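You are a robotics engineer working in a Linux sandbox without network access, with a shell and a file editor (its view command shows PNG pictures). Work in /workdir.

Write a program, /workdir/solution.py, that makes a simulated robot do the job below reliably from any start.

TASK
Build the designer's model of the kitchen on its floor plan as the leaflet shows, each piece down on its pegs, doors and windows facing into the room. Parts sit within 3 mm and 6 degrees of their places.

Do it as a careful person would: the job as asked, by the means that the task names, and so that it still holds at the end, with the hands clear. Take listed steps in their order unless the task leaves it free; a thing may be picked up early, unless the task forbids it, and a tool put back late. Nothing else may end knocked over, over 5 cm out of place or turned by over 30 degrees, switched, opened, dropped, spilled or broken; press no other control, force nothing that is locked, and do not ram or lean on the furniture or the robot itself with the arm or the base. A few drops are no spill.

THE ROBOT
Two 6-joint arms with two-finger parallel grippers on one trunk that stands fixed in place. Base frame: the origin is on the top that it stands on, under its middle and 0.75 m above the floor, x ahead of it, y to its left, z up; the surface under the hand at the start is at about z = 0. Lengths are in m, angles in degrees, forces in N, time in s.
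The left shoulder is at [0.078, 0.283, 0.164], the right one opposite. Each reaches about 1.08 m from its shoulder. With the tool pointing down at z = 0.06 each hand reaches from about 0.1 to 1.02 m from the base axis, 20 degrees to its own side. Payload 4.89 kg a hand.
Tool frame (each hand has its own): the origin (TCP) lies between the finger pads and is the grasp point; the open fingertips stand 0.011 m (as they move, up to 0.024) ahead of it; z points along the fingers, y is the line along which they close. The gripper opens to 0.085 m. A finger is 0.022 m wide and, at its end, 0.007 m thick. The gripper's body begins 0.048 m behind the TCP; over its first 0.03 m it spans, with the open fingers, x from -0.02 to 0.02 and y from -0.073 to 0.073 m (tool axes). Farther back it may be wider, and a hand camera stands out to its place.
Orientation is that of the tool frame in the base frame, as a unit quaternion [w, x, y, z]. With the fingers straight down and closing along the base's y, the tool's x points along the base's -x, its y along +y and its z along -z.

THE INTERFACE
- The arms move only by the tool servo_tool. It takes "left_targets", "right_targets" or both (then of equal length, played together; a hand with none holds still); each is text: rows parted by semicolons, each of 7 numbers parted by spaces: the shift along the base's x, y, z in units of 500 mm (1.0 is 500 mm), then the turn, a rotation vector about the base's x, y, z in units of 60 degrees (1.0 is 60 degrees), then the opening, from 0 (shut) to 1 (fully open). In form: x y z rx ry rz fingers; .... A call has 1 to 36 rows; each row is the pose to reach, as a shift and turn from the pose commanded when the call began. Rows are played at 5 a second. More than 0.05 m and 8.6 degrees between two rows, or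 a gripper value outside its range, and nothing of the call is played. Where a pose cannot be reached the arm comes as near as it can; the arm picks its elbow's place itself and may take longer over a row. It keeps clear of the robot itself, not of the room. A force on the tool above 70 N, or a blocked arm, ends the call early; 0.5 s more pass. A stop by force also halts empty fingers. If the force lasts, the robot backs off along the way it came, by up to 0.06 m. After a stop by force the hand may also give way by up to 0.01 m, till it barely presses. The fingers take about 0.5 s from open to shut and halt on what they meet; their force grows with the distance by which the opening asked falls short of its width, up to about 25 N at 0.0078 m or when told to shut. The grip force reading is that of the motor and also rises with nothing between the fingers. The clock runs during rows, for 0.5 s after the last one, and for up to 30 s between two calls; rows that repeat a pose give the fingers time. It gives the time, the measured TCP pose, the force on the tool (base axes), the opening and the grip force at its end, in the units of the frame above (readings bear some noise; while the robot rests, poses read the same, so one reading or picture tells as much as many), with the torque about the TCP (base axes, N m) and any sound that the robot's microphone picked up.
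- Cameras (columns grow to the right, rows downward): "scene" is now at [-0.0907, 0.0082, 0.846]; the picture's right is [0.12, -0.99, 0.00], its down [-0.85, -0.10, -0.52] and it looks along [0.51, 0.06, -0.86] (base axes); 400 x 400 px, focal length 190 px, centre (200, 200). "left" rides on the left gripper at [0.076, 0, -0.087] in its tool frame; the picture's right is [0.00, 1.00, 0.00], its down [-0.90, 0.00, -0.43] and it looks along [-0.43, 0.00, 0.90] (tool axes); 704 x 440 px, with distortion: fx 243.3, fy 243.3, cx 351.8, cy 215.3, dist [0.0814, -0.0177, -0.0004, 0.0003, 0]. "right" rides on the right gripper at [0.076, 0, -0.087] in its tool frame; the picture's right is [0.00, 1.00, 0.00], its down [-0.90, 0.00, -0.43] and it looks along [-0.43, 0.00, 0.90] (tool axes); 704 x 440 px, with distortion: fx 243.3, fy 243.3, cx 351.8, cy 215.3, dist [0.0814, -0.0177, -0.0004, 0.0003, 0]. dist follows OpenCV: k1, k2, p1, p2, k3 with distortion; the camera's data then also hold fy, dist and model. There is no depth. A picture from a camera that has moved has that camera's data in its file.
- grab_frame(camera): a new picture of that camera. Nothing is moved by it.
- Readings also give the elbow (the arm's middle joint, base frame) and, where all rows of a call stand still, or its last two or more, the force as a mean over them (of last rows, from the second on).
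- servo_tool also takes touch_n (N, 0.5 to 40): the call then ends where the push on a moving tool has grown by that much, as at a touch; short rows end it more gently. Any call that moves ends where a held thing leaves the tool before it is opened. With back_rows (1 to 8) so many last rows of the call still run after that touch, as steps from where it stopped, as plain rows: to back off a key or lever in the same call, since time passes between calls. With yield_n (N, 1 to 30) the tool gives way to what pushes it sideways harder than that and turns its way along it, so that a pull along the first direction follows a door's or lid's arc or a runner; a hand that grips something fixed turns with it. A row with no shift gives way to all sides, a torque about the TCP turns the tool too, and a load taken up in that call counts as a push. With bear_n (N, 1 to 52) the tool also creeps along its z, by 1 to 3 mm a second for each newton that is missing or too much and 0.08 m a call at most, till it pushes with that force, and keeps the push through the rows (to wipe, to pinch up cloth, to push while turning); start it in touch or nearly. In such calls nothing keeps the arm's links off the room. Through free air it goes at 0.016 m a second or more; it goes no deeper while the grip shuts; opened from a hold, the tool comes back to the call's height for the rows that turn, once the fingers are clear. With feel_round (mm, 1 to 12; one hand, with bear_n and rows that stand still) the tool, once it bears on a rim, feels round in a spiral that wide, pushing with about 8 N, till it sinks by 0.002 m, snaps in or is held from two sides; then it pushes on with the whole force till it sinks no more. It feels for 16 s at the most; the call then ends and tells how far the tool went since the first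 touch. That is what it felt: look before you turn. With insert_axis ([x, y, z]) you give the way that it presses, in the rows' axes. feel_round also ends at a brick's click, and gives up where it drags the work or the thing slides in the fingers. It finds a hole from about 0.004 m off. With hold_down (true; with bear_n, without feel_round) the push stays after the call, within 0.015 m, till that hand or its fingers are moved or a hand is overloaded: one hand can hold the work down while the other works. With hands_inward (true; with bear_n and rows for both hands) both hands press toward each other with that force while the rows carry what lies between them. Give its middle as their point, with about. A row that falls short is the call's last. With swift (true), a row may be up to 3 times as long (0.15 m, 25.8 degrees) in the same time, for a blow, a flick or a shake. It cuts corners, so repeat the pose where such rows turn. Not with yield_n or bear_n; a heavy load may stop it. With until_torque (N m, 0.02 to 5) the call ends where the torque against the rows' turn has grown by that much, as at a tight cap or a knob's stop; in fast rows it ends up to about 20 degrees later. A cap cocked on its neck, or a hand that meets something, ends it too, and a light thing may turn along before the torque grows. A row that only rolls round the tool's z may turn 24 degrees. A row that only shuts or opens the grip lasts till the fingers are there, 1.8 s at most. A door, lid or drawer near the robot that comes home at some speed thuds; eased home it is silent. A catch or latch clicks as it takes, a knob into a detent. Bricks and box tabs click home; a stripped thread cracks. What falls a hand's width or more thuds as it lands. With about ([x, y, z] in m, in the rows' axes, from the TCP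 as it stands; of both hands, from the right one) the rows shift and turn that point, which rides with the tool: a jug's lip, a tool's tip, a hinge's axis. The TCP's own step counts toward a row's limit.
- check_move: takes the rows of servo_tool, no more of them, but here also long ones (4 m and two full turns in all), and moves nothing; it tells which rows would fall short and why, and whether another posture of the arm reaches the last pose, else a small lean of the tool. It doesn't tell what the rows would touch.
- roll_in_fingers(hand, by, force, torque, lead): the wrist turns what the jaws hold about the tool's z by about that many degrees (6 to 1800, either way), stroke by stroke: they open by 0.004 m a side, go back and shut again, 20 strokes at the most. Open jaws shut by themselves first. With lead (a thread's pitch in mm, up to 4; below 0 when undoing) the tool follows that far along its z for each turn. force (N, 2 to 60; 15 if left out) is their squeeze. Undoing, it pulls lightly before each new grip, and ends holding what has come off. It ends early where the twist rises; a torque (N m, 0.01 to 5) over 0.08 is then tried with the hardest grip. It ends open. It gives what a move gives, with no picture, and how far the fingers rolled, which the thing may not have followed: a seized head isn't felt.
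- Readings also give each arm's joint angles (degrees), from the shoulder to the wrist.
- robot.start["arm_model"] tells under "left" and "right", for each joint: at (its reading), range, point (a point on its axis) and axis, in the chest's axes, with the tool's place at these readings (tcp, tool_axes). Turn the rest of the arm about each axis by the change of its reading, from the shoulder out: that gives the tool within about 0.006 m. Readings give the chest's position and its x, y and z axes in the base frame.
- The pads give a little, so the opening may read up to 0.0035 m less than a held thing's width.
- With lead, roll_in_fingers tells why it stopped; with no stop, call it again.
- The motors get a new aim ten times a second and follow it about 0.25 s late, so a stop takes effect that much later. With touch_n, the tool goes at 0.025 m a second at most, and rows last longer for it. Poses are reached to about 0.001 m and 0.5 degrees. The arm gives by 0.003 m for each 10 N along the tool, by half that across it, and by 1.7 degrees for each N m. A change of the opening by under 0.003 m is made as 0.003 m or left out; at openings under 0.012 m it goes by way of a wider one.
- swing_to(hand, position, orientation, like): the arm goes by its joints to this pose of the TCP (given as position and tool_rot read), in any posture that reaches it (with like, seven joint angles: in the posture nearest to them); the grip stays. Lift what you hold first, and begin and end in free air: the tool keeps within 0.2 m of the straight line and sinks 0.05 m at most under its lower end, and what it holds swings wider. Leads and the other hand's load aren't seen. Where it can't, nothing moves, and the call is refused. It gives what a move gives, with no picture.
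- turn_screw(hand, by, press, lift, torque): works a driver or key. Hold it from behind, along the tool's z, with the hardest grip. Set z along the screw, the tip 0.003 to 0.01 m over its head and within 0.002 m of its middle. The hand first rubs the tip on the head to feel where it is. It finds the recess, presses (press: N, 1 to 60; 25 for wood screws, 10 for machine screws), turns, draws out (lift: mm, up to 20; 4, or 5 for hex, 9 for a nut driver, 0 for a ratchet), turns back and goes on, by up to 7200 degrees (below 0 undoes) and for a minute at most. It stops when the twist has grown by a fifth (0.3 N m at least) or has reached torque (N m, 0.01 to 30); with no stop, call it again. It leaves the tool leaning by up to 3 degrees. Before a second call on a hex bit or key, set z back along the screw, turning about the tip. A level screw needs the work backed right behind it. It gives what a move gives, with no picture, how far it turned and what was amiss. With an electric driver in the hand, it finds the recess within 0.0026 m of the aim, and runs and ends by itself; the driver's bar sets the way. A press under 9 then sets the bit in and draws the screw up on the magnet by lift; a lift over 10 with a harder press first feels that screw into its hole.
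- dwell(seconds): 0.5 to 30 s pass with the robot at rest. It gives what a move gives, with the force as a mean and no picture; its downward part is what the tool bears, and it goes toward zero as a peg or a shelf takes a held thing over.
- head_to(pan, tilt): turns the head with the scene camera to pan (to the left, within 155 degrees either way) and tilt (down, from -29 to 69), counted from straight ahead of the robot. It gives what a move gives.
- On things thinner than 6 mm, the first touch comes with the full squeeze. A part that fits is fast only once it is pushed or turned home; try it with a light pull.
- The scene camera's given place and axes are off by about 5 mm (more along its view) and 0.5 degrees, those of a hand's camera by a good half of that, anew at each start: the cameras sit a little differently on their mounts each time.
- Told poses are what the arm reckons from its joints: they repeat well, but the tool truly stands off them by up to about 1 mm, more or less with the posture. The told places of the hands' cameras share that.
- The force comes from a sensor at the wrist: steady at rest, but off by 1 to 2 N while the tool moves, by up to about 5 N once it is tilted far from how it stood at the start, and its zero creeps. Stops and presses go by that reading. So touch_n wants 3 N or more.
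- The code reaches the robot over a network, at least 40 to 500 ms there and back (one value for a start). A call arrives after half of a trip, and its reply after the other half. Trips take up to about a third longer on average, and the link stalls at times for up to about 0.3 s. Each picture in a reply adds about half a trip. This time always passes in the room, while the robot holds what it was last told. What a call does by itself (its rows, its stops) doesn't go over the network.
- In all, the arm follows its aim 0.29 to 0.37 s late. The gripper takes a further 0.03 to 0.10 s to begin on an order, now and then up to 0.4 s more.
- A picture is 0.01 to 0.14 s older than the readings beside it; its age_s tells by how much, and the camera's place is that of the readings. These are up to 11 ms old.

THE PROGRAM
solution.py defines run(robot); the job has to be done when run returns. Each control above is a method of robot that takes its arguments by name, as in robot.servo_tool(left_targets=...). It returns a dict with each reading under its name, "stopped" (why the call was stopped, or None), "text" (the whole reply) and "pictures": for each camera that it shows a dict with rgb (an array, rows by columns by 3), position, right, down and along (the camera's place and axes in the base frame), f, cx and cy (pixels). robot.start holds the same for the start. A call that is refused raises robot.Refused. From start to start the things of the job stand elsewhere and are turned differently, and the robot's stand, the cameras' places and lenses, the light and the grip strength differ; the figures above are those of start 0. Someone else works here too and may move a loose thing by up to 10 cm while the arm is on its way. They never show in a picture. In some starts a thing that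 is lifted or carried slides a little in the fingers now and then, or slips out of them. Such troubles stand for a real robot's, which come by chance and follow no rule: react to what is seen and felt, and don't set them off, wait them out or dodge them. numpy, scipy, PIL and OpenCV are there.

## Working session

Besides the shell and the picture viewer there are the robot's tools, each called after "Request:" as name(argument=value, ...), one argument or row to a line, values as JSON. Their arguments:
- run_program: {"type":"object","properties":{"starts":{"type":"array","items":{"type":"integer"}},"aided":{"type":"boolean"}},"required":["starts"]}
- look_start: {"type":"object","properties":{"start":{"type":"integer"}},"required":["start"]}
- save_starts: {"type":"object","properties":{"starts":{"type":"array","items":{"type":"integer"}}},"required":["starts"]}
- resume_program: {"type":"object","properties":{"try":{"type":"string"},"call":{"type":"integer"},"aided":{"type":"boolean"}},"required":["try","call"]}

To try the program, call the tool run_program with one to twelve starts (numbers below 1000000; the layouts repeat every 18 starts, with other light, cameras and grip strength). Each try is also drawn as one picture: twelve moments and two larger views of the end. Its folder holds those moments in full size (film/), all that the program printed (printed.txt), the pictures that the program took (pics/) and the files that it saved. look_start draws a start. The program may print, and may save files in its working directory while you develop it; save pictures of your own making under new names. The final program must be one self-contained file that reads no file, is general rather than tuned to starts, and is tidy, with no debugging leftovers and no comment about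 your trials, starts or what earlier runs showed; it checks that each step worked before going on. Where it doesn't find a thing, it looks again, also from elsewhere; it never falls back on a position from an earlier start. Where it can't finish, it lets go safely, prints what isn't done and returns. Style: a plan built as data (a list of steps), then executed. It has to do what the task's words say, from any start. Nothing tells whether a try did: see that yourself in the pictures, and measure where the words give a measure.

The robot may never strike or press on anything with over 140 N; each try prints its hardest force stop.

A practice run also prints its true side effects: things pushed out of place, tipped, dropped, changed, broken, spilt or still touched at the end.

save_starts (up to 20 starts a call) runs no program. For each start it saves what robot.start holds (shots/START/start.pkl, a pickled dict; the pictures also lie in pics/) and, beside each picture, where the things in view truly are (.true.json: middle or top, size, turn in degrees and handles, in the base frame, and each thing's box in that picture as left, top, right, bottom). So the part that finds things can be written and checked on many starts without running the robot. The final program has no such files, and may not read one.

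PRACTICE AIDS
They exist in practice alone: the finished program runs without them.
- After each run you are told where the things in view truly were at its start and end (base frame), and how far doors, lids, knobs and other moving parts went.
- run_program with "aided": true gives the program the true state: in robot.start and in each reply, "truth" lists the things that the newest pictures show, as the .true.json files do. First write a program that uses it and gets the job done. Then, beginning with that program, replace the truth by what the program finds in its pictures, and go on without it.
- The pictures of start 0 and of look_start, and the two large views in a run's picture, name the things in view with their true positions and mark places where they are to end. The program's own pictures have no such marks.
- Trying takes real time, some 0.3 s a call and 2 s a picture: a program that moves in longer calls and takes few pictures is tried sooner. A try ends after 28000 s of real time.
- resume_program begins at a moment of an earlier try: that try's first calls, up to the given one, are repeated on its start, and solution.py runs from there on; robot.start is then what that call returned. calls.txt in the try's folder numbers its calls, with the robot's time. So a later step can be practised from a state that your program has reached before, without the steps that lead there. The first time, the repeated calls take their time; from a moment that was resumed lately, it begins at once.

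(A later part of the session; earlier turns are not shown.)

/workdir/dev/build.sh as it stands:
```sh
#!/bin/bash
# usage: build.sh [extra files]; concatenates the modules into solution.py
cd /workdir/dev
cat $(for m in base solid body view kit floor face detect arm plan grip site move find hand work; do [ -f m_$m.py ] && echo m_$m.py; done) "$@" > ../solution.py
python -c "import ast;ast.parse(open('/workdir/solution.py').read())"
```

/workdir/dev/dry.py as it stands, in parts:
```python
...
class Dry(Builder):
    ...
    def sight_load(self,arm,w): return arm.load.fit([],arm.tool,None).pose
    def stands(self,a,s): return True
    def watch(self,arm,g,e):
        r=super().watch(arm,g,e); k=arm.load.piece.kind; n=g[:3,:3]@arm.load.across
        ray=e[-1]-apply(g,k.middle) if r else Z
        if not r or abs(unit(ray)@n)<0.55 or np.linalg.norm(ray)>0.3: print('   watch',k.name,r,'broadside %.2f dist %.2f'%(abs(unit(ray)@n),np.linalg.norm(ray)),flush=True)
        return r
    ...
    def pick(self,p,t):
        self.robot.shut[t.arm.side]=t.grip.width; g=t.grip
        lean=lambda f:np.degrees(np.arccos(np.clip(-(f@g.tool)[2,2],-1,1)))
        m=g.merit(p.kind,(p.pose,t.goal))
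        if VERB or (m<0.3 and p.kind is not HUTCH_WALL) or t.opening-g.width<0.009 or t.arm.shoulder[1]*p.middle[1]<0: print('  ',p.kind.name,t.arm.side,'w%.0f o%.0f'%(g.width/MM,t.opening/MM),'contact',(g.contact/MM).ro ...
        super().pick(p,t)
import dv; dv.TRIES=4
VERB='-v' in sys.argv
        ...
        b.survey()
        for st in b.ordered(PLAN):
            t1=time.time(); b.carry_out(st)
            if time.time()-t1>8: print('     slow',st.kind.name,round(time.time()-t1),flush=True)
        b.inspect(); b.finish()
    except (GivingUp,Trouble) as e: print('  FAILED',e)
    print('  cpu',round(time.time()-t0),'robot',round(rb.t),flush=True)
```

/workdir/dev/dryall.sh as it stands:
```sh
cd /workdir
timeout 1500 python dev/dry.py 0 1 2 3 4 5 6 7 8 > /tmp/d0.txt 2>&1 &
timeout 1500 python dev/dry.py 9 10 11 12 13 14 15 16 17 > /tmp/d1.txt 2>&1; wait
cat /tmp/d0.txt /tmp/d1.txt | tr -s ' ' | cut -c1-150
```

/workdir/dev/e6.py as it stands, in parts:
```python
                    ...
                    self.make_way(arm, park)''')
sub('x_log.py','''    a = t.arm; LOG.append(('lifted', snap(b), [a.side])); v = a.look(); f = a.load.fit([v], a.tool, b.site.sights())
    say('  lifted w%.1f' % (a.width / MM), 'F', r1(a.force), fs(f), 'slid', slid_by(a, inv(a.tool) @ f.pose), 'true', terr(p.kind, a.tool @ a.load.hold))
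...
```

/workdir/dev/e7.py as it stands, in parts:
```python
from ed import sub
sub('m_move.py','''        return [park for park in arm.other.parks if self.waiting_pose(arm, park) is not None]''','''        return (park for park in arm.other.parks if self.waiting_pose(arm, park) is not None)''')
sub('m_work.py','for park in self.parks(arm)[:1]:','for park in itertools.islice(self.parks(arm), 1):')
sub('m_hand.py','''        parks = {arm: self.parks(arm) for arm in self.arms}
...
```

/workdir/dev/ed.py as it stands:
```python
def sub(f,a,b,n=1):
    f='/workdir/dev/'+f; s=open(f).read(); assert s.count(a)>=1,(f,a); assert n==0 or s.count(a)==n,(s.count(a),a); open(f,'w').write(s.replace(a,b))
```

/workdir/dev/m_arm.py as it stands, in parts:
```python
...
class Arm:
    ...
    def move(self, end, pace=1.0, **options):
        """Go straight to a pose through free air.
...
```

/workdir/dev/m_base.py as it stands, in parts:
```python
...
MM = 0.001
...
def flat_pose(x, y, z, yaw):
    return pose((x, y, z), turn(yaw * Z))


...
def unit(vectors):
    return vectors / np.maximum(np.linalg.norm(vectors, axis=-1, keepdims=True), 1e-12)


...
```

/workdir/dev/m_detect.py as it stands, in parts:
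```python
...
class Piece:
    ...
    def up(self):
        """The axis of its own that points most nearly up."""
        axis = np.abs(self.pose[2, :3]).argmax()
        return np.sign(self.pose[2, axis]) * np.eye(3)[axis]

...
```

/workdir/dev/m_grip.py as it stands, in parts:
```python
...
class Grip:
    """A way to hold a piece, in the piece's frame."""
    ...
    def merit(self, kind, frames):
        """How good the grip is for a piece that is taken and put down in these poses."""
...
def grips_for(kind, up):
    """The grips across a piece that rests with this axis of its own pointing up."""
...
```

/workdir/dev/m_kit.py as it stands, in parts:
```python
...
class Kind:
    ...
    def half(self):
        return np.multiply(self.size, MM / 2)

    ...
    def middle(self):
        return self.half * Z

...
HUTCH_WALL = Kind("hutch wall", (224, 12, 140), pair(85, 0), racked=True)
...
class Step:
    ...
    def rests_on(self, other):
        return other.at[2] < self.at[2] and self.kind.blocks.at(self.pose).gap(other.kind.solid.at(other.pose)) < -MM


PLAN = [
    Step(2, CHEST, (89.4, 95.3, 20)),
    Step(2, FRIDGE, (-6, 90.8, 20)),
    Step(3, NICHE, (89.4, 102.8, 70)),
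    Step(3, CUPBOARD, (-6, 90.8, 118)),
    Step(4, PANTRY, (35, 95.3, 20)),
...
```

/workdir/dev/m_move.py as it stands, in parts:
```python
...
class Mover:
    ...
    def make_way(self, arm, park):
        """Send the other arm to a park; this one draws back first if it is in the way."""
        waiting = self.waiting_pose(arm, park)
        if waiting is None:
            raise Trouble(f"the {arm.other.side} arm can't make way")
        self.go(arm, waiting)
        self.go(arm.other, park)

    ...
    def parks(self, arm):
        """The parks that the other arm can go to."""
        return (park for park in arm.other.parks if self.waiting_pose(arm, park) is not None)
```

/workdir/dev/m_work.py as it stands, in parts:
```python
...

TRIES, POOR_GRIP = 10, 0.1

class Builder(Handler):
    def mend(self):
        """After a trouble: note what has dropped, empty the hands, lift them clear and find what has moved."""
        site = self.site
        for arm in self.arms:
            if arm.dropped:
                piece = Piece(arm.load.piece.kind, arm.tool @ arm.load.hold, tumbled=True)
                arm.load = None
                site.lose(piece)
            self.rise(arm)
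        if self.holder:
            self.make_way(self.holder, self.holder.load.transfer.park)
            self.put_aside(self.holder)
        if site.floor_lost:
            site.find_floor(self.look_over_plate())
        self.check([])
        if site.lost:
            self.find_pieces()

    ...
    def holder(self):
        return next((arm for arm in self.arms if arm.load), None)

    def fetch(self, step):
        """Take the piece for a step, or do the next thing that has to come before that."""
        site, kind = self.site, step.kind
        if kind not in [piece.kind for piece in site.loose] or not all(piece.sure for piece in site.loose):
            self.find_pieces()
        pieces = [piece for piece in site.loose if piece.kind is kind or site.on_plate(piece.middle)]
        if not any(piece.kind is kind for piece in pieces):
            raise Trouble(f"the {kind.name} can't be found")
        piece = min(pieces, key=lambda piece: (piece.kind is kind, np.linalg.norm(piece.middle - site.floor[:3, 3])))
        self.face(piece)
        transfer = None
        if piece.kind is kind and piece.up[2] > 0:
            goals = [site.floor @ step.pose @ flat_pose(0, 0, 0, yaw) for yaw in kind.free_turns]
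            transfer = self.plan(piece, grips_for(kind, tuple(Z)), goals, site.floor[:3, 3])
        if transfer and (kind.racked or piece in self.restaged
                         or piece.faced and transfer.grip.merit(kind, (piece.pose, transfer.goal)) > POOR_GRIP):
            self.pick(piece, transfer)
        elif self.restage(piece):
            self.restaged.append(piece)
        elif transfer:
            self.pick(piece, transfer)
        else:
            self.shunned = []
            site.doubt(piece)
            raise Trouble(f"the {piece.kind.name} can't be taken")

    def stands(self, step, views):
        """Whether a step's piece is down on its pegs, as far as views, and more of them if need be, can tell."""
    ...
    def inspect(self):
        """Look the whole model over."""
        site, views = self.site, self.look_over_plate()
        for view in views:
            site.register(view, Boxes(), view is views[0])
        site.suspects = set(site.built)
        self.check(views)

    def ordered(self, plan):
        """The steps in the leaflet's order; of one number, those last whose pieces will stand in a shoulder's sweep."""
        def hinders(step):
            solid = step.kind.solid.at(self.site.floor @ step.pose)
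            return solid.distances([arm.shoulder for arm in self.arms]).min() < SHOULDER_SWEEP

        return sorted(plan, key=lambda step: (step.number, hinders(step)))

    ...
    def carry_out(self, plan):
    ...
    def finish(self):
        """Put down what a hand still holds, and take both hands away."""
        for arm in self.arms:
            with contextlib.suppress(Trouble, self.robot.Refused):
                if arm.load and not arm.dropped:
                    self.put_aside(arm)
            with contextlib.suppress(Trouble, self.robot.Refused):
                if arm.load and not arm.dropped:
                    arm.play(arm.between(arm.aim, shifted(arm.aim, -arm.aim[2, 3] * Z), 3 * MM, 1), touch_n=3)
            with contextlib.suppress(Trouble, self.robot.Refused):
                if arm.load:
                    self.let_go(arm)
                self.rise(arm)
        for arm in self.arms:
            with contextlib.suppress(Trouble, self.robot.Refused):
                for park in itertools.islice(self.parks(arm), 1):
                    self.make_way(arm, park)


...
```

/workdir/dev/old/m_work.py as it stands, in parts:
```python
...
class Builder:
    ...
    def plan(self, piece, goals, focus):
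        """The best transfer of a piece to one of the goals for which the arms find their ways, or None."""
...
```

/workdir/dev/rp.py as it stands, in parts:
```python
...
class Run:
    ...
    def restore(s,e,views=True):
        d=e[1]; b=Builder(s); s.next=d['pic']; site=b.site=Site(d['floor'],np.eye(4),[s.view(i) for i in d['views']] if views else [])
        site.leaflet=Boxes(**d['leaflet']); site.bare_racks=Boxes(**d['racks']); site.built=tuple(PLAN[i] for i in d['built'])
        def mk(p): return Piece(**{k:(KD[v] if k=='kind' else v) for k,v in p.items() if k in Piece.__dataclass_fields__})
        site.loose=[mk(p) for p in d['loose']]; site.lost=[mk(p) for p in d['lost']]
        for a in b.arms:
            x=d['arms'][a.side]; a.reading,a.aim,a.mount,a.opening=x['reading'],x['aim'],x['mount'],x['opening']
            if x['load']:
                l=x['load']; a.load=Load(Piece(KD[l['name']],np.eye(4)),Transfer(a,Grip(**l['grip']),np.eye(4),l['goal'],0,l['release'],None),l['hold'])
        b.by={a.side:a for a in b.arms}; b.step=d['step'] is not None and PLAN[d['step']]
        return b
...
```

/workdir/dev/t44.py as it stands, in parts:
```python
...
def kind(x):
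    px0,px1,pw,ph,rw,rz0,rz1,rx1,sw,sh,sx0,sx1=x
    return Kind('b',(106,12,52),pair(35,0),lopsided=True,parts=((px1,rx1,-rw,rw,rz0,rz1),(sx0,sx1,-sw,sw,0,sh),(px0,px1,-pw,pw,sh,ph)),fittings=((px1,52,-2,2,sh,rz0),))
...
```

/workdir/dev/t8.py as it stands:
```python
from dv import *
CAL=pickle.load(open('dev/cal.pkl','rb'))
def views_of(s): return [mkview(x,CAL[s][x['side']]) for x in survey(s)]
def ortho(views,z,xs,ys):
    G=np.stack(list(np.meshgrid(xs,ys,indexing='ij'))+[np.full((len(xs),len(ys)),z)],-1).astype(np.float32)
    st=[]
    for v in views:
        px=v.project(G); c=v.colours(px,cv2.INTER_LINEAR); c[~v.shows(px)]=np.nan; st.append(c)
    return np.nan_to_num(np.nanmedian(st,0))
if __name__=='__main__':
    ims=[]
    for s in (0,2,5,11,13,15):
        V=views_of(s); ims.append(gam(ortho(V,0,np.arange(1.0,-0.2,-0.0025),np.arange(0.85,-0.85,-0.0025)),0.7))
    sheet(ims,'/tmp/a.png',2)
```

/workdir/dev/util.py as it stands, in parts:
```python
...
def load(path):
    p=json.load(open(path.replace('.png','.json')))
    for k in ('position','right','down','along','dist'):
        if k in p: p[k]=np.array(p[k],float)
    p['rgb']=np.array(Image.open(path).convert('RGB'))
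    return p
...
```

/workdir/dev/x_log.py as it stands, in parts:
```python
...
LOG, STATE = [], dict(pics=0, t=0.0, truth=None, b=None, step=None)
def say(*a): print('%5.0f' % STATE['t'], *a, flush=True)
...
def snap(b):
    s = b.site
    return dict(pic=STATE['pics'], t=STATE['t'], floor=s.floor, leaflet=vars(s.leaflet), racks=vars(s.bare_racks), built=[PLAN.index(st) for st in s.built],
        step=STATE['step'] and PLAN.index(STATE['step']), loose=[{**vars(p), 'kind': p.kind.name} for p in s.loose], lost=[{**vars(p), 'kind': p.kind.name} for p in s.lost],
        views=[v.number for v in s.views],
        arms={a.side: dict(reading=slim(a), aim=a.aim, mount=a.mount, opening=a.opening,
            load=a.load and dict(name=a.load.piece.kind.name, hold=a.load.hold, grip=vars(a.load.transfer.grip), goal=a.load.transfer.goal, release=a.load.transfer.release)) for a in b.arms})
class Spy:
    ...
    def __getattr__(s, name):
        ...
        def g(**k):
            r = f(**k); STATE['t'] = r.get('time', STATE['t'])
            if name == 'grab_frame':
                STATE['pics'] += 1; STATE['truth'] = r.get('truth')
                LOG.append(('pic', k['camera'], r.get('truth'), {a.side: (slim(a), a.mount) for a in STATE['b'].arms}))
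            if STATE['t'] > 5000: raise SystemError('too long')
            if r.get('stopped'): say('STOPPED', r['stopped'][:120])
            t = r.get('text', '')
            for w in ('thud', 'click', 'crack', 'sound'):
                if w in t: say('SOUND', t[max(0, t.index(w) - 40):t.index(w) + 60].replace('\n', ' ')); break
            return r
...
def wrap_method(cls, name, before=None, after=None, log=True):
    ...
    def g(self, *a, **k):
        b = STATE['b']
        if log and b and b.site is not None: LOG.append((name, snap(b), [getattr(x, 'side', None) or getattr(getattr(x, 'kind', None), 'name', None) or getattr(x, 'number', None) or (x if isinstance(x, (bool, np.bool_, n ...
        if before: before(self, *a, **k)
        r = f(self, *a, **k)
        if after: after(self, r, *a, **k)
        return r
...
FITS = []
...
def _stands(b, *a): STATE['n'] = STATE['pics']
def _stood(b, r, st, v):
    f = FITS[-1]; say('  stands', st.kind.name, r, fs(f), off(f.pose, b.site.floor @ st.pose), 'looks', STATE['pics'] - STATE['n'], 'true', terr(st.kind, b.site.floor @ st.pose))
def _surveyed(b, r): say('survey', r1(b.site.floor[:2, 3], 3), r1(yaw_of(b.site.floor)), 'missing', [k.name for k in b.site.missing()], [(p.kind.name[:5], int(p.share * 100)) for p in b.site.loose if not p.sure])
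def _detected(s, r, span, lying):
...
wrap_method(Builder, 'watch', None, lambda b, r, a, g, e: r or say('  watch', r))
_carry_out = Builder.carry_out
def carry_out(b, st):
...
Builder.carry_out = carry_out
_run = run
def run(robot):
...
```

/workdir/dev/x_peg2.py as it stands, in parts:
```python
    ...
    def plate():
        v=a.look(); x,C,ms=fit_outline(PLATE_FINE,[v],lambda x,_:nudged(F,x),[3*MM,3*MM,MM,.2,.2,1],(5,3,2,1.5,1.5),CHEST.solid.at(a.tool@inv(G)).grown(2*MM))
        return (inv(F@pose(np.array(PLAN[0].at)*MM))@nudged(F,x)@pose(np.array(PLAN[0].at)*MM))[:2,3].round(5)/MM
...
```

```bash
cd /workdir/dev; python - <<'E'
from ed import sub
sub('m_work.py','''            self.make_way(self.holder, self.holder.load.transfer.park)
''','''            self.send_off(self.holder)
''')
sub('m_work.py','''                for park in itertools.islice(self.parks(arm), 1):
                    self.make_way(arm, park)
''','''                self.send_off(arm)
''')
sub('m_work.py','''        site = self.site
        for step in reversed(site.built):
''','''        site = self.site
        for step in site.built:
            site.suspects |= {step for suspect in site.suspects if step.rests_on(suspect)}
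        for step in reversed(site.built):
''')
s=open('m_move.py').read()
s+='''
    def send_off(self, arm):
        """Send the other arm to the first park that it can go to."""
        for park in itertools.islice(self.parks(arm), 1):
            self.make_way(arm, park)
'''
open('m_move.py','w').write(s)
s=open('x_log.py').read()
a=s.index('_carry_out = Builder.carry_out'); b=s.index('_run = run')
s=s[:a]+'''def _fetch(b, st):
    STATE['step'] = st; pickle.dump(LOG, open('log.pkl', 'wb'))
wrap_method(Builder, 'fetch', _fetch, None, False)
wrap_method(Builder, 'put_aside')
wrap_method(Builder, 'check', lambda b, v: (len(b.site.suspects) > len(v) and len(v) < 2) and say('  suspects', [s.kind.name for s in b.site.suspects]), None, False)
'''+s[b:]
s=s.replace("> 5000: raise","> 3800: raise")
s=s.replace("loose=[{**vars(p)","suspects=[PLAN.index(st) for st in s.suspects], loose=[{**vars(p)")
s=s.replace("def _stood(b, r, st, v):\n    f = FITS[-1]; say(","def _stood(b, r, st, v):\n    f = FITS[-1]\n    if len(v) < 2 or not r or f.merit < 0.7: say(")
open('x_log.py','w').write(s)
sub('dry.py','''        for st in b.ordered(PLAN):
            t1=time.time(); b.carry_out(st)
            if time.time()-t1>8: print('     slow',st.kind.name,round(time.time()-t1),flush=True)
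        b.inspect(); b.finish()
''','''        b.carry_out(PLAN); b.finish()
''')
sub('dry.py','''    def stands(self,a,s): return True
''','''    def stands(self,a,s): return True
    def push(self,a,h): a.move(h); return True
''')
sub('dry.py',"(m<0.3 and p.kind is not HUTCH_WALL)","m<0.4")
sub('dry.py',"'spread %.1f'%(g.spread/MM),","'sh %.2f'%g.shallow,")
sub('dry.py',"import dv; dv.TRIES=4","import dv; dv.TRIES=5")
sub('rp.py',"Grip(**l['grip'])","Grip(**{'shallow':0,**l['grip']})")
E
time bash dryall.sh
```

```text
Still running in the background as job /tmp/bash_jobs.1000/46a24d443b36 (pid 6098).
```

```bash
ls /tmp/bash_jobs.1000/46a24d443b36; cat /tmp/bash_jobs.1000/46a24d443b36/rc 2>/dev/null; ps aux | grep -c "dry.py"; cat /tmp/d0.txt /tmp/d1.txt | tr -s ' ' | cut -c1-150 | head -150
```

```text
pid
rc
stderr
stdout
waiter
0
1
layout 0
 crown molding left w33 o49 contact [2. 0. 8.] sh 0.19 lean 12 12 merit 0.71 park [3] shun 0
 island top right w55 o71 contact [0. 0. 6.] sh 0.04 lean 0 0 merit 0.96 park [3] shun 0
 microwave left w28 o44 contact [2. 0. 9.] sh 0.02 lean 0 0 merit 0.93 park [1] shun 0
 hutch wall left w12 o28 contact [103. 0. 125.] sh 0.03 lean 0 0 merit -1.06 park [0] shun 0
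 cpu 83 robot 1172
layout 1
 china cupboard right w22 o28 contact [ 3. 0. 37.] sh 0.10 lean 12 12 merit 0.79 park [0] shun 0
 crown molding right w33 o49 contact [-61. 0. 9.] sh 0.48 lean 22 22 merit -0.58 park [0] shun 0
 set down crown molding [ 0.22 -0.22 0. ]
 island top right w55 o71 contact [0. 0. 6.] sh 0.04 lean 0 0 merit 0.96 park [1] shun 0
 watch pedal bin False broadside 0.00 dist 1.00
 watch microwave False broadside 0.00 dist 1.00
 hutch wall left w12 o28 contact [103. 0. 125.] sh 0.03 lean 0 0 merit -1.06 park [0] shun 0
 cpu 103 robot 1235
layout 2
 pantry left w33 o49 contact [-7. 0. 68.] sh 0.28 lean 33 57 merit -0.09 park [0] shun 0
 set down pantry [0.35 0.28 0. ]
 island top right w55 o71 contact [ 0. -2. 7.] sh 0.33 lean 12 12 merit 0.57 park [3] shun 0
 watch pedal bin False broadside 0.00 dist 1.00
 watch microwave False broadside 0.00 dist 1.00
 hutch wall left w12 o28 contact [103. 0. 125.] sh 0.03 lean 0 0 merit -1.06 park [0] shun 0
 cpu 67 robot 1194
layout 3
 beadboard niche right w18 o28 contact [-20. 0. 16.] sh 0.05 lean 22 22 merit 0.29 park [0] shun 0
 crown molding left w33 o49 contact [47. 0. 8.] sh 0.19 lean 12 12 merit -0.11 park [3] shun 0
 set down crown molding [ 0.2 -0.22 0. ]
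 island top left w55 o71 contact [ 0. -8. 7.] sh 1.27 lean 45 45 merit -1.08 park [0] shun 0
 set down island top [0.25 0.33 0. ]
 island top right w55 o71 contact [0. 0. 6.] sh 0.04 lean 0 0 merit 0.96 park [1] shun 0
 watch microwave False broadside 0.00 dist 1.00
 hutch wall left w12 o28 contact [103. 0. 125.] sh 0.03 lean 0 0 merit -1.06 park [0] shun 0
 cpu 150 robot 1274
layout 4
 island top right w55 o71 contact [ 0. 42. 7.] sh 0.33 lean 12 12 merit -0.27 park [1] shun 0
 set down island top [0.28 0.35 0. ]
 island top right w55 o71 contact [0. 0. 6.] sh 0.04 lean 0 0 merit 0.96 park [0] shun 0
 watch pedal bin False broadside 0.00 dist 1.00
 watch microwave False broadside 0.00 dist 1.00
 hutch wall left w12 o28 contact [103. 0. 125.] sh 0.03 lean 0 0 merit -1.06 park [0] shun 0
 cpu 99 robot 1217
layout 5
 crown molding left w33 o49 contact [-23. 0. 8.] sh 0.19 lean 12 12 merit 0.13 park [0] shun 0
 watch island top True broadside 0.80 dist 0.32
 watch pedal bin False broadside 0.00 dist 1.00
 hutch wall left w12 o28 contact [103. 0. 125.] sh 0.03 lean 0 0 merit -1.06 park [0] shun 0
 cpu 69 robot 1118
layout 6
 crown molding right w33 o49 contact [-52. 0. 8.] sh 0.19 lean 12 12 merit -0.12 park [0] shun 0
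 set down crown molding [ 0.28 -0.3 0. ]
 island top right w55 o71 contact [0. 0. 6.] sh 0.04 lean 0 0 merit 0.96 park [3] shun 0
 watch pedal bin False broadside 0.00 dist 1.00
 watch microwave False broadside 0.00 dist 1.00
 hutch wall left w12 o28 contact [103. 0. 125.] sh 0.03 lean 0 0 merit -1.06 park [0] shun 0
 watch window wall True broadside 0.54 dist 0.19
 cpu 78 robot 1144
layout 7
 beadboard niche right w18 o24 contact [-0. 0. 14.] sh 0.00 lean 0 0 merit 1.00 park [0] shun 0
 set down pantry [ 0.65 -0.4 0. ]
 island top right w55 o71 contact [0. 0. 6.] sh 0.04 lean 0 0 merit 0.96 park [0] shun 0
 watch microwave False broadside 0.00 dist 1.00
 hutch wall left w12 o28 contact [103. 0. 125.] sh 0.03 lean 0 0 merit -1.06 park [0] shun 0
 cpu 71 robot 1198
layout 8
 beadboard niche right w79 o85 contact [ 0. 0. 16.] sh 0.05 lean 0 0 merit 0.95 park [0] shun 0
 watch beadboard niche False broadside 0.00 dist 1.00
 island top right w55 o71 contact [ 0. -10. 6.] sh 0.04 lean 0 0 merit 0.67 park [1] shun 0
 watch pedal bin False broadside 0.00 dist 1.00
 watch microwave False broadside 0.00 dist 1.00
 hutch wall left w12 o28 contact [103. 0. 125.] sh 0.03 lean 0 0 merit -1.06 park [0] shun 0
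 cpu 55 robot 1163
layout 9
 drawer chest right w79 o85 contact [ 0. 1. 35.] sh 0.03 lean 22 22 merit 0.80 park [0] shun 0
 island top right w55 o71 contact [ 0. -0. 6.] sh 0.04 lean 0 0 merit 0.96 park [1] shun 0
 pedal bin left w16 o32 contact [ 0. -1. 18.] sh 0.39 lean 22 22 merit 0.45 park [3] shun 0
 watch microwave False broadside 0.00 dist 1.00
 hutch wall left w12 o28 contact [103. 0. 125.] sh 0.03 lean 0 0 merit -1.06 park [0] shun 0
 watch patio door wall True broadside 0.52 dist 0.28
 cpu 97 robot 1162
layout 10
 crown molding left w33 o49 contact [-0. 0. 7.] sh 0.03 lean 0 0 merit 0.97 park [1] shun 0
 knee wall right w20 o30 contact [-0. 0. 54.] sh 0.64 lean 0 0 merit 0.36 park [0] shun 0
 watch island top True broadside 0.80 dist 0.32
 hutch wall left w12 o28 contact [103. 0. 125.] sh 0.03 lean 0 0 merit -1.06 park [0] shun 0
 cpu 72 robot 1164
layout 11
 beadboard niche left w18 o34 contact [-0. 0. 16.] sh 0.05 lean 0 0 merit 0.95 park [1] shun 0
 set down pantry [ 0.32 -0.42 0. ]
 crown molding left w33 o49 contact [-2. 0. 8.] sh 0.19 lean 12 12 merit 0.71 park [2] shun 0
 watch island base True broadside 0.79 dist 0.31
 island top left w55 o71 contact [0. 1. 7.] sh 0.54 lean 22 22 merit 0.31 park [0] shun 0
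 pedal bin left w16 o32 contact [-1. 0. 18.] sh 0.39 lean 22 22 merit 0.45 park [2] shun 0
 microwave left w28 o44 contact [2. 0. 9.] sh 0.02 lean 0 0 merit 0.93 park [0] shun 0
 hutch wall left w12 o28 contact [103. 0. 125.] sh 0.03 lean 0 0 merit -1.06 park [0] shun 0
 cpu 163 robot 1265
layout 12
 crown molding left w33 o49 contact [0. 0. 7.] sh 0.03 lean 0 0 merit 0.97 park [3] shun 0
 island top right w55 o71 contact [0. 0. 6.] sh 0.04 lean 0 0 merit 0.96 park [1] shun 0
 watch pedal bin False broadside 0.00 dist 1.00
 microwave right w34 o44 contact [-0. -0. 11.] sh 0.71 lean 57 57 merit -0.62 park [0] shun 0
 set down microwave [ 0.28 -0.27 0. ]
 hutch wall left w12 o28 contact [103. 0. 125.] sh 0.03 lean 0 0 merit -1.06 park [0] shun 0
 watch patio door wall True broadside 0.53 dist 0.28
 cpu 103 robot 1222
layout 13
 crown molding left w33 o49 contact [42. 0. 8.] sh 0.19 lean 12 12 merit -0.09 park [1] shun 0
 set down crown molding [ 0.22 -0.42 0. ]
 crown molding left w33 o49 contact [2. 0. 8.] sh 0.19 lean 12 12 merit 0.71 park [0] shun 0
 hutch wall left w12 o28 contact [103. 0. 125.] sh 0.03 lean 0 0 merit -1.06 park [0] shun 0
 cpu 119 robot 1220
layout 14
 island top right w55 o71 contact [0. 0. 6.] sh 0.04 lean 0 0 merit 0.96 park [3] shun 0
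 watch pedal bin False broadside 0.00 dist 1.00
 watch microwave False broadside 0.00 dist 1.00
 hutch wall left w12 o28 contact [103. 0. 125.] sh 0.03 lean 0 0 merit -1.06 park [0] shun 0
 cpu 64 robot 1179
layout 15
 drawer chest right w79 o85 contact [ 0. 0. 37.] sh 0.05 lean 0 0 merit 0.95 park [0] shun 0
 crown molding left w33 o49 contact [-1. 0. 9.] sh 0.48 lean 22 22 merit 0.36 park [3] shun 0
 island top right w55 o71 contact [ 0. -0. 6.] sh 0.04 lean 0 0 merit 0.96 park [1] shun 0
 watch pedal bin False broadside 0.00 dist 1.00
 watch microwave False broadside 0.00 dist 1.00
 hutch wall left w12 o28 contact [103. 0. 125.] sh 0.03 lean 0 0 merit -1.06 park [0] shun 0
 cpu 62 robot 1171
layout 16
 beadboard niche right w79 o85 contact [ 0. 0. 16.] sh 0.05 lean 0 0 merit 0.95 park [0] shun 0
 watch beadboard niche False broadside 0.00 dist 1.00
 island top left w55 o71 contact [ 0. -57. 8.] sh 0.54 lean 22 22 merit -0.70 park [0] shun 0
 set down island top [0.25 0.33 0. ]
 island top right w55 o71 contact [0. 0. 6.] sh 0.04 lean 0 0 merit 0.96 park [1] shun 0
 watch pedal bin False broadside 0.00 dist 1.00
 watch microwave False broadside 0.00 dist 1.00
 hutch wall left w12 o28 contact [103. 0. 125.] sh 0.03 lean 0 0 merit -1.06 park [0] shun 0
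 cpu 77 robot 1164
layout 17
 crown molding right w33 o49 contact [1. 0. 9.] sh 0.48 lean 22 22 merit 0.36 park [0] shun 0
 island top left w55 o71 contact [ 0. -1. 7.] sh 0.54 lean 22 22 merit 0.31 park [0] shun 0
 watch pedal bin False broadside 0.00 dist 1.00
 hutch wall left w12 o28 contact [103. 0. 125.] sh 0.03 lean 0 0 merit -1.06 park [0] shun 0
 cpu 56 robot 1146
```

```bash
cd /workdir/dev; grep -c "watch False" ../runs/018*/printed.txt; python - <<'E'
from ed import sub
sub('m_work.py','''        transfer = None
        if piece.kind is kind and piece.up[2] > 0:
            goals = [site.floor @ step.pose @ flat_pose(0, 0, 0, yaw) for yaw in kind.free_turns]
            transfer = self.plan(piece, grips_for(kind, tuple(Z)), goals, site.floor[:3, 3])
        if transfer and (kind.racked or piece in self.restaged
                         or piece.faced and transfer.grip.merit(kind, (piece.pose, transfer.goal)) > POOR_GRIP):
            self.pick(piece, transfer)
''','''        transfer, merit = self.plan_step(piece, step) if piece.kind is kind and piece.up[2] > 0 else (None, 0)
        if transfer and (kind.racked or piece in self.restaged or piece.faced and (
                merit > GOOD_GRIP or merit > self.plan_step(Piece(kind, transfer.goal), step)[1] - 0.2)):
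            self.pick(piece, transfer)
''')
sub('m_work.py','''    def fetch(self, step):
        """Take the piece for a step, or do the next thing that has to come before that."""
''','''    def plan_step(self, piece, step):
        """The best transfer of an upright piece to a step's place, or None; and the merit of its grip."""
        goals = [self.site.floor @ step.pose @ flat_pose(0, 0, 0, yaw) for yaw in step.kind.free_turns]
        transfer = self.plan(piece, grips_for(step.kind, tuple(Z)), goals, self.site.floor[:3, 3])
        return transfer, transfer.grip.merit(step.kind, (piece.pose, transfer.goal)) if transfer else -np.inf

    def fetch(self, step):
        """Take the piece for a step, or first move it to where it can be gripped better, or another off the plate."""
''')
sub('m_work.py','TRIES, POOR_GRIP = 10, 0.1','TRIES, GOOD_GRIP = 10, 0.55')
sub('dry.py',"m<0.4 or t.opening-g.width<0.009 or t.arm.shoulder[1]*p.middle[1]<0:","m<0.55 and p.kind is not HUTCH_WALL:")
sub('dry.py',"if not r or abs(unit(ray)@n)<0.55 or np.linalg.norm(ray)>0.3:","if not r and k.half.max()>0.02:")
E
cd /workdir; (timeout 550 python dev/dry.py 3 5 10 > /tmp/d0.txt 2>&1 &  timeout 550 python dev/dry.py 11 15 17 9 > /tmp/d1.txt 2>&1; wait); cat /tmp/d0.txt /tmp/d1.txt | tr -s ' ' | cut -c1-130
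```

```text
../runs/018_start0/printed.txt:0
../runs/018_start1/printed.txt:1
../runs/018_start12/printed.txt:1
../runs/018_start3/printed.txt:0
../runs/018_start6/printed.txt:1
../runs/018_start7/printed.txt:0
layout 3
 beadboard niche right w18 o28 contact [-20. 0. 16.] sh 0.05 lean 22 22 merit 0.29 park [0] shun 0
 set down beadboard niche [ 0.32 -0.22 0. ]
 crown molding left w33 o49 contact [47. 0. 8.] sh 0.19 lean 12 12 merit -0.11 park [3] shun 0
 set down crown molding [ 0.2 -0.22 0. ]
 island top left w55 o71 contact [ 0. -8. 7.] sh 1.27 lean 45 45 merit -1.08 park [0] shun 0
 set down island top [0.25 0.33 0. ]
 cpu 126 robot 1306
layout 5
 crown molding left w33 o49 contact [-23. 0. 8.] sh 0.19 lean 12 12 merit 0.13 park [0] shun 0
 set down crown molding [ 0.35 -0.32 0. ]
 cpu 59 robot 1146
layout 10
 knee wall right w20 o30 contact [-0. 0. 54.] sh 0.64 lean 0 0 merit 0.36 park [0] shun 0
 set down knee wall [ 0.38 -0.32 0. ]
 cpu 56 robot 1192
layout 11
 pantry right w27 o43 contact [ 0. -9. 106.] sh 0.03 lean 33 33 merit 0.40 park [0] shun 0
 set down pantry [ 0.32 -0.42 0. ]
 island top left w55 o71 contact [0. 1. 7.] sh 0.54 lean 22 22 merit 0.31 park [0] shun 0
 set down island top [0.55 0.28 0. ]
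 pedal bin right w16 o32 contact [ 0. -1. 15.] sh 0.14 lean 33 33 merit 0.52 park [0] shun 0
 set down pedal bin [ 0.28 -0.32 0. ]
 cpu 135 robot 1322
layout 15
 crown molding left w33 o49 contact [-1. 0. 9.] sh 0.48 lean 22 22 merit 0.36 park [3] shun 0
 set down crown molding [ 0.2 -0.27 0. ]
 cpu 54 robot 1194
layout 17
 crown molding right w33 o49 contact [1. 0. 9.] sh 0.48 lean 22 22 merit 0.36 park [0] shun 0
 set down crown molding [ 0.32 -0.22 0. ]
 island top left w55 o71 contact [ 0. -1. 7.] sh 0.54 lean 22 22 merit 0.31 park [0] shun 0
 set down island top [0.22 0.38 0. ]
 island top left w55 o71 contact [ 0. -1. 7.] sh 0.54 lean 22 22 merit 0.31 park [0] shun 0
 cpu 56 robot 1229
layout 9
 pedal bin right w16 o32 contact [ 0. -1. 15.] sh 0.14 lean 33 33 merit 0.52 park [0] shun 0
 set down pedal bin [ 0.28 -0.32 0. ]
 cpu 58 robot 1187
```

```bash
cd /workdir; dev/build.sh x_log.py
```

```text
(no output)
```

Request:
run_program(
  starts=[4,8],
  aided=true,
)

```text
start 4: the program ran to its end; ended at 181 s after 78 calls; force stops 0; side effects: none; picture: runs/019_start4/film.png
truly, at the start (base frame, m): model floor middle [0.362, 0.054, 0.013], turned -91.0 degrees; model drawer chest middle [0.138, -0.238, 0.028], turned -44.0 degrees; model beadboard niche middle [0.299, -0.186, 0.017], turned 90.0 degrees; model china cupboard middle [0.388, -0.244, 0.024], turned -60.0 degrees; model pantry middle [0.405, -0.318, 0.066], turned -75.0 degrees; model pantry middle [0.578, -0.265, 0.066], turned 138.0 degrees; model crown molding middle [0.253, -0.263, 0.006], turned -90.0 degrees; model fridge middle [0.632, 0.312, 0.052], turned 90.0 degrees; model fridge cupboard middle [0.626, 0.443, 0.016], turned 61.0 degrees;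 model island base middle [0.33, 0.361, 0.025], turned 178.0 degrees; model sink unit middle [0.507, 0.328, 0.024], turned -122.0 degrees; model sink counter middle [0.403, 0.366, 0.012], turned 175.0 degrees; model microwave middle [0.569, -0.381, 0.009], turned -99.0 degrees; model hutch wall middle [0.442, 0.543, 0.078], turned 2.0 degrees; model arch middle [0.444, 0.493, 0.078], turned 2.0 degrees; model patio door wall middle [0.339, -0.388, 0.071], turned -86.0 degrees
truly, at the end (base frame, m): model floor middle [0.362, 0.054, 0.013], turned -91.0 degrees; model drawer chest middle [0.456, -0.037, 0.048], turned -91.0 degrees; model beadboard niche middle [0.299, -0.186, 0.017], turned 90.0 degrees; model china cupboard middle [0.388, -0.244, 0.024], turned -60.0 degrees; model pantry middle [0.405, -0.318, 0.066], turned -75.0 degrees; model pantry middle [0.578, -0.265, 0.066], turned 138.0 degrees; model crown molding middle [0.253, -0.263, 0.006], turned -90.0 degrees; model fridge middle [0.632, 0.312, 0.052], turned 90.0 degrees; model fridge cupboard middle [0.626, 0.443, 0.016], turned 61.0 degrees; model island base middle [0.33, 0.361, 0.025], turned 178.0 degrees; model island top middle [0.195, 0.356, 0.005], turned -34.0 degrees; model sink unit middle [0.507, 0.328, 0.024], turned -122.0 degrees; model sink counter middle [0.403, 0.366, 0.012], turned 175.0 degrees; model microwave middle [0.569, -0.381, 0.009], turned -99.0 degrees; model pedal bin middle [0.3, -0.291, 0.012], turned -16.0 degrees; model hutch wall middle [0.442, 0.543, 0.078], turned 2.0 degrees
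 true-est [-0.1,-1.2,0.0] 0
  181 examine fridge False 0.74 -> 0.00 [0.44,0.64,0.05] true-est [193.8,-330.8,0.0] -1
  181 examine fridge False 0.55 -> 0.00 [0.47,0.64,0.05] true-est [161.4,-327.0,0.0] 97
  181 detect [-0.2,0.8,-0.66,0.66] missing ['fridge'] [('beadb', 82, '[0.298,-0.185,0.013]', '[0.0,0.0,1.0]'), ('sink ', 81, '[0.402,0.367,0.005]', '[0.0,0.0,1.0]')]
  181 detect [-0.2,0.8,-0.66,0.66] missing ['fridge'] [('beadb', 82, '[0.298,-0.185,0.013]', '[0.0,0.0,1.0]'), ('sink ', 81, '[0.402,0.367,0.005]', '[0.0,0.0,1.0]')]
Trouble: the fridge can't be found.
  181 detect [-0.2,0.8,-0.66,0.66] missing ['fridge'] [('beadb', 82, '[0.298,-0.185,0.013]', '[0.0,0.0,1.0]'), ('sink ', 81, '[0.402,0.367,0.005]', '[0.0,0.0,1.0]')]
Trouble: the fridge can't be found.
  181 detect [-0.2,0.8,-0.66,0.66] missing ['fridge'] [('beadb', 82, '[0.298,-0.185,0.013]', '[0.0,0.0,1.0]'), ('sink ', 81, '[0.402,0.367,0.005]', '[0.0,0.0,1.0]')]
Trouble: the fridge can't be found.
  181 detect [-0.2,0.8,-0.66,0.66] missing ['fridge'] [('beadb', 82, '[0.298,-0.185,0.013]', '[0.0,0.0,1.0]'), ('sink ', 81, '[0.402,0.367,0.005]', '[0.0,0.0,1.0]')]
Trouble: the fridge can't be found.
  181 detect [-0.2,0.8,-0.66,0.66] missing ['fridge'] [('beadb', 82, '[0.298,-0.185,0.013]', '[0.0,0.0,1.0]'), ('sink ', 81, '[0.402,0.367,0.005]', '[0.0,0.0,1.0]')]
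Trouble: the fridge can't be found.
  181 detect [-0.2,0.8,-0.66,0.66] missing ['fridge'] [('beadb', 82, '[0.298,-0.185,0.013]', '[0.0,0.0,1.0]'), ('sink ', 81, '[0.402,0.367,0.005]', '[0.0,0.0,1.0]')]
Trouble: the fridge can't be found.
  181 detect [-0.2,0.8,-0.66,0.66] missing ['fridge'] [('beadb', 82, '[0.298,-0.185,0.013]', '[0.0,0.0,1.0]'), ('sink ', 81, '[0.402,0.367,0.005]', '[0.0,0.0,1.0]')]
Trouble: the fridge can't be found.
  181 detect [-0.2,0.8,-0.66,0.66] missing ['fridge'] [('beadb', 82, '[0.298,-0.185,0.013]', '[0.0,0.0,1.0]'), ('sink ', 81, '[0.402,0.367,0.005]', '[0.0,0.0,1.0]')]
Trouble: the fridge can't be found.
  181 detect [-0.2,0.8,-0.66,0.66] missing ['fridge'] [('beadb', 82, '[0.298,-0.185,0.013]', '[0.0,0.0,1.0]'), ('sink ', 81, '[0.402,0.367,0.005]', '[0.0,0.0,1.0]')]
Trouble: the fridge can't be found.
Stopped: the troubles can't be mended.
Not in place: fridge, beadboard niche, fridge cupboard, pantry, china cupboard, pantry, crown molding, knee wall, island base, sink unit, balustrade, island top, sink counter, pedal bin, microwave, hutch wall, arch, patio door wall, window wall.
  181 end cpu 1722 pics 29

start 8: the program ran to its end; ended at 2222 s after 1025 calls; force stops 0; side effects: none; picture: runs/019_start8/film.png
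truly, at the start (base frame, m): model floor middle [0.358, 0.049, 0.013], turned -90.0 degrees; model drawer chest middle [0.345, -0.193, 0.028], turned -69.0 degrees; model beadboard niche middle [0.361, -0.323, 0.017], turned 1.0 degrees; model china cupboard middle [0.41, -0.21, 0.024], turned -95.0 degrees; model pantry middle [0.634, -0.202, 0.066], turned -104.0 degrees; model pantry middle [0.499, -0.367, 0.066], turned -159.0 degrees; model crown molding middle [0.135, -0.2, 0.006], turned 120.0 degrees; model fridge middle [0.532, 0.329, 0.052], turned -8.0 degrees; model fridge cupboard middle [0.534, 0.459, 0.016], turned -168.0 degrees; model island base middle [0.32, 0.33, 0.025], turned -178.0 degrees; model island top middle [0.225, 0.367, 0.005], turned 21.0 degrees; model sink unit middle [0.461, 0.334, 0.024], turned -178.0 degrees; model sink counter middle [0.394, 0.324, 0.012], turned 174.0 degrees; model microwave middle [0.561, -0.401, 0.009], turned 24.0 degrees; model pedal bin middle [0.428, -0.329, 0.012], turned 112.0 degrees; model hutch wall middle [0.319, 0.539, 0.078], turned -5.0 degrees
truly, at the end (base frame, m): model floor middle [0.359, 0.049, 0.013], turned -90.0 degrees; model drawer chest middle [0.453, -0.041, 0.048], turned -91.0 degrees; model beadboard niche middle [0.461, -0.041, 0.087], turned -90.0 degrees; model china cupboard middle [0.459, -0.041, 0.121], turned -90.0 degrees; model pantry middle [0.454, 0.014, 0.086], turned -90.0 degrees; model pantry middle [0.453, -0.095, 0.086], turned -91.0 degrees; model crown molding middle [0.453, -0.04, 0.151], turned 90.0 degrees; model fridge middle [0.449, 0.055, 0.072], turned -90.0 degrees; model fridge cupboard middle [0.45, 0.055, 0.134], turned -90.0 degrees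; model island base middle [0.304, 0.083, 0.045], turned -90.0 degrees; model island top middle [0.304, 0.083, 0.068], turned -90.0 degrees; model sink unit middle [0.309, 0.191, 0.044], turned -90.0 degrees; model sink counter middle [0.309, 0.19, 0.073], turned -90.0 degrees; model microwave middle [0.357, 0.192, 0.08], turned -90.0 degrees; model pedal bin middle [0.422, 0.189, 0.032], turned -98.0 degrees; model hutch wall middle [0.477, -0.011, 0.09], turned -90.0 degrees
.1,0.1,0.2] slid [0.9,0.1,-0.4][0.2,-0.1,-0.0] sd0.3 true None
 1962   push True [0.2,0.1,0.1] 0.2 [-0.2,0.3,0.4] -0.1 [-0.4,0.2,0.4] 0.2 [-0.6,0.2,4.6] 2.0
 1962   sight* 0.88 0.87 0.97/0.91/251 at [-0.0,0.1,0.7][-0.1,0.1,0.0] slid [0.9,0.1,-0.9][0.2,-0.2,-0.0] sd0.3 true None
 1967   stands arch True 1.00/1.00/90 [-0.0,-0.0,0.7][-0.1,-0.3,-0.2] looks 0 true None
 1967 PICK patio door wall right [0.33,-0.4,0.07] w12 o28 contact [0.0,0.0,110.0] lean 0 merit 0.97
 1992   over 0.81 true-est None
 2031   sight* 0.85 0.82 0.97/0.97/113 at [8.1,-9.6,152.3][-0.2,-0.1,0.1] slid [0.0,0.0,-0.2][-0.1,-0.0,-0.1] sd1.5 true None
 2041   sight* 0.90 0.82 1.00/1.00/270 at [8.7,-8.7,15.8][-0.0,0.2,0.1] slid [0.2,0.2,-1.6][-0.1,0.4,-0.1] sd0.3 true [0.2,-0.1,-0.0] 0
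 2046   sight* 0.83 0.83 0.99/0.99/301 at [0.2,-0.1,7.1][-0.1,0.5,-0.1] slid [0.0,0.4,-2.4][-0.2,0.6,-0.2] sd0.4 true [0.5,0.0,0.4] 0
 2059   push True [0.0,0.1,-0.2] 0.4 [-0.5,-0.6,0.7] 0.4 [0.3,-1.2,-0.5] -0.4 [0.1,-0.7,0.0] 0.6 [-0.3,-1.7,5.7] 1.7
 2059   sight* 0.84 0.82 0.99/0.99/225 at [1.8,-0.3,-0.4][0.0,-0.7,-0.1] slid [0.5,0.5,-2.4][-0.2,0.1,-0.1] sd0.8 true [0.7,-0.6,0.2] 0
 2064   suspects ['patio door wall', 'island top']
 2064   stands patio door wall True 0.97/0.98/156 [-0.1,-0.2,-1.1][0.0,0.1,0.0] looks 0 true None
 2064   stands island top True 0.99/1.00/173 [-1.1,0.2,-0.4][0.1,0.0,-0.2] looks 0 true [-0.2,0.8,0.0] 0
 2064 PICK window wall right [0.34,-0.45,0.06] w12 o28 contact [0.0,0.0,95.0] lean 0 merit 0.97
 2094   over 0.97 true-est None
 2133   sight* 0.90 0.93 1.00/1.00/44 at [-7.0,-10.2,151.7][-0.5,-0.2,0.0] slid [0.3,-0.0,-0.4][-0.4,0.0,-0.1] sd2.2 true None
 2143   sight* 0.89 0.95 0.96/0.97/194 at [-8.8,-7.7,16.2][0.3,0.0,-0.2] slid [0.2,-0.2,-1.4][-0.1,-0.0,-0.1] sd0.3 true None
 2148   sight* 0.87 0.94 0.99/0.99/221 at [0.0,0.9,7.4][0.5,-0.1,-0.1] slid [0.1,-0.2,-2.2][0.1,-0.1,-0.1] sd0.3 true None
 2160   push True [0.2,0.1,0.0] 0.2 [0.0,0.2,0.8] 0.5 [-0.3,0.3,0.0] 0.2 [-0.8,1.5,0.7] 0.6 [-0.5,0.5,4.1] 1.8
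 2160   sight* 0.83 0.88 0.99/0.99/174 at [-0.0,-0.6,-0.8][-0.0,-0.1,0.0] slid [0.3,-0.4,-2.3][0.2,-0.0,-0.0] sd0.4 true None
 2185   stands window wall True 0.92/0.95/284 [-0.0,-1.0,-1.1][-0.5,-0.0,0.0] looks 1 true None
 2214   stands microwave True 0.82/0.79/83 [0.8,0.2,0.2][-0.3,-0.0,0.4] looks 0 true [-0.2,-0.8,0.5] 0
 2214   stands china cupboard True 1.00/1.00/15 [-0.3,0.4,0.2][-0.0,-0.1,0.1] looks 0 true [-0.2,-0.9,0.5] 0
The kitchen is built.
 2222 end cpu 237 pics 262
```

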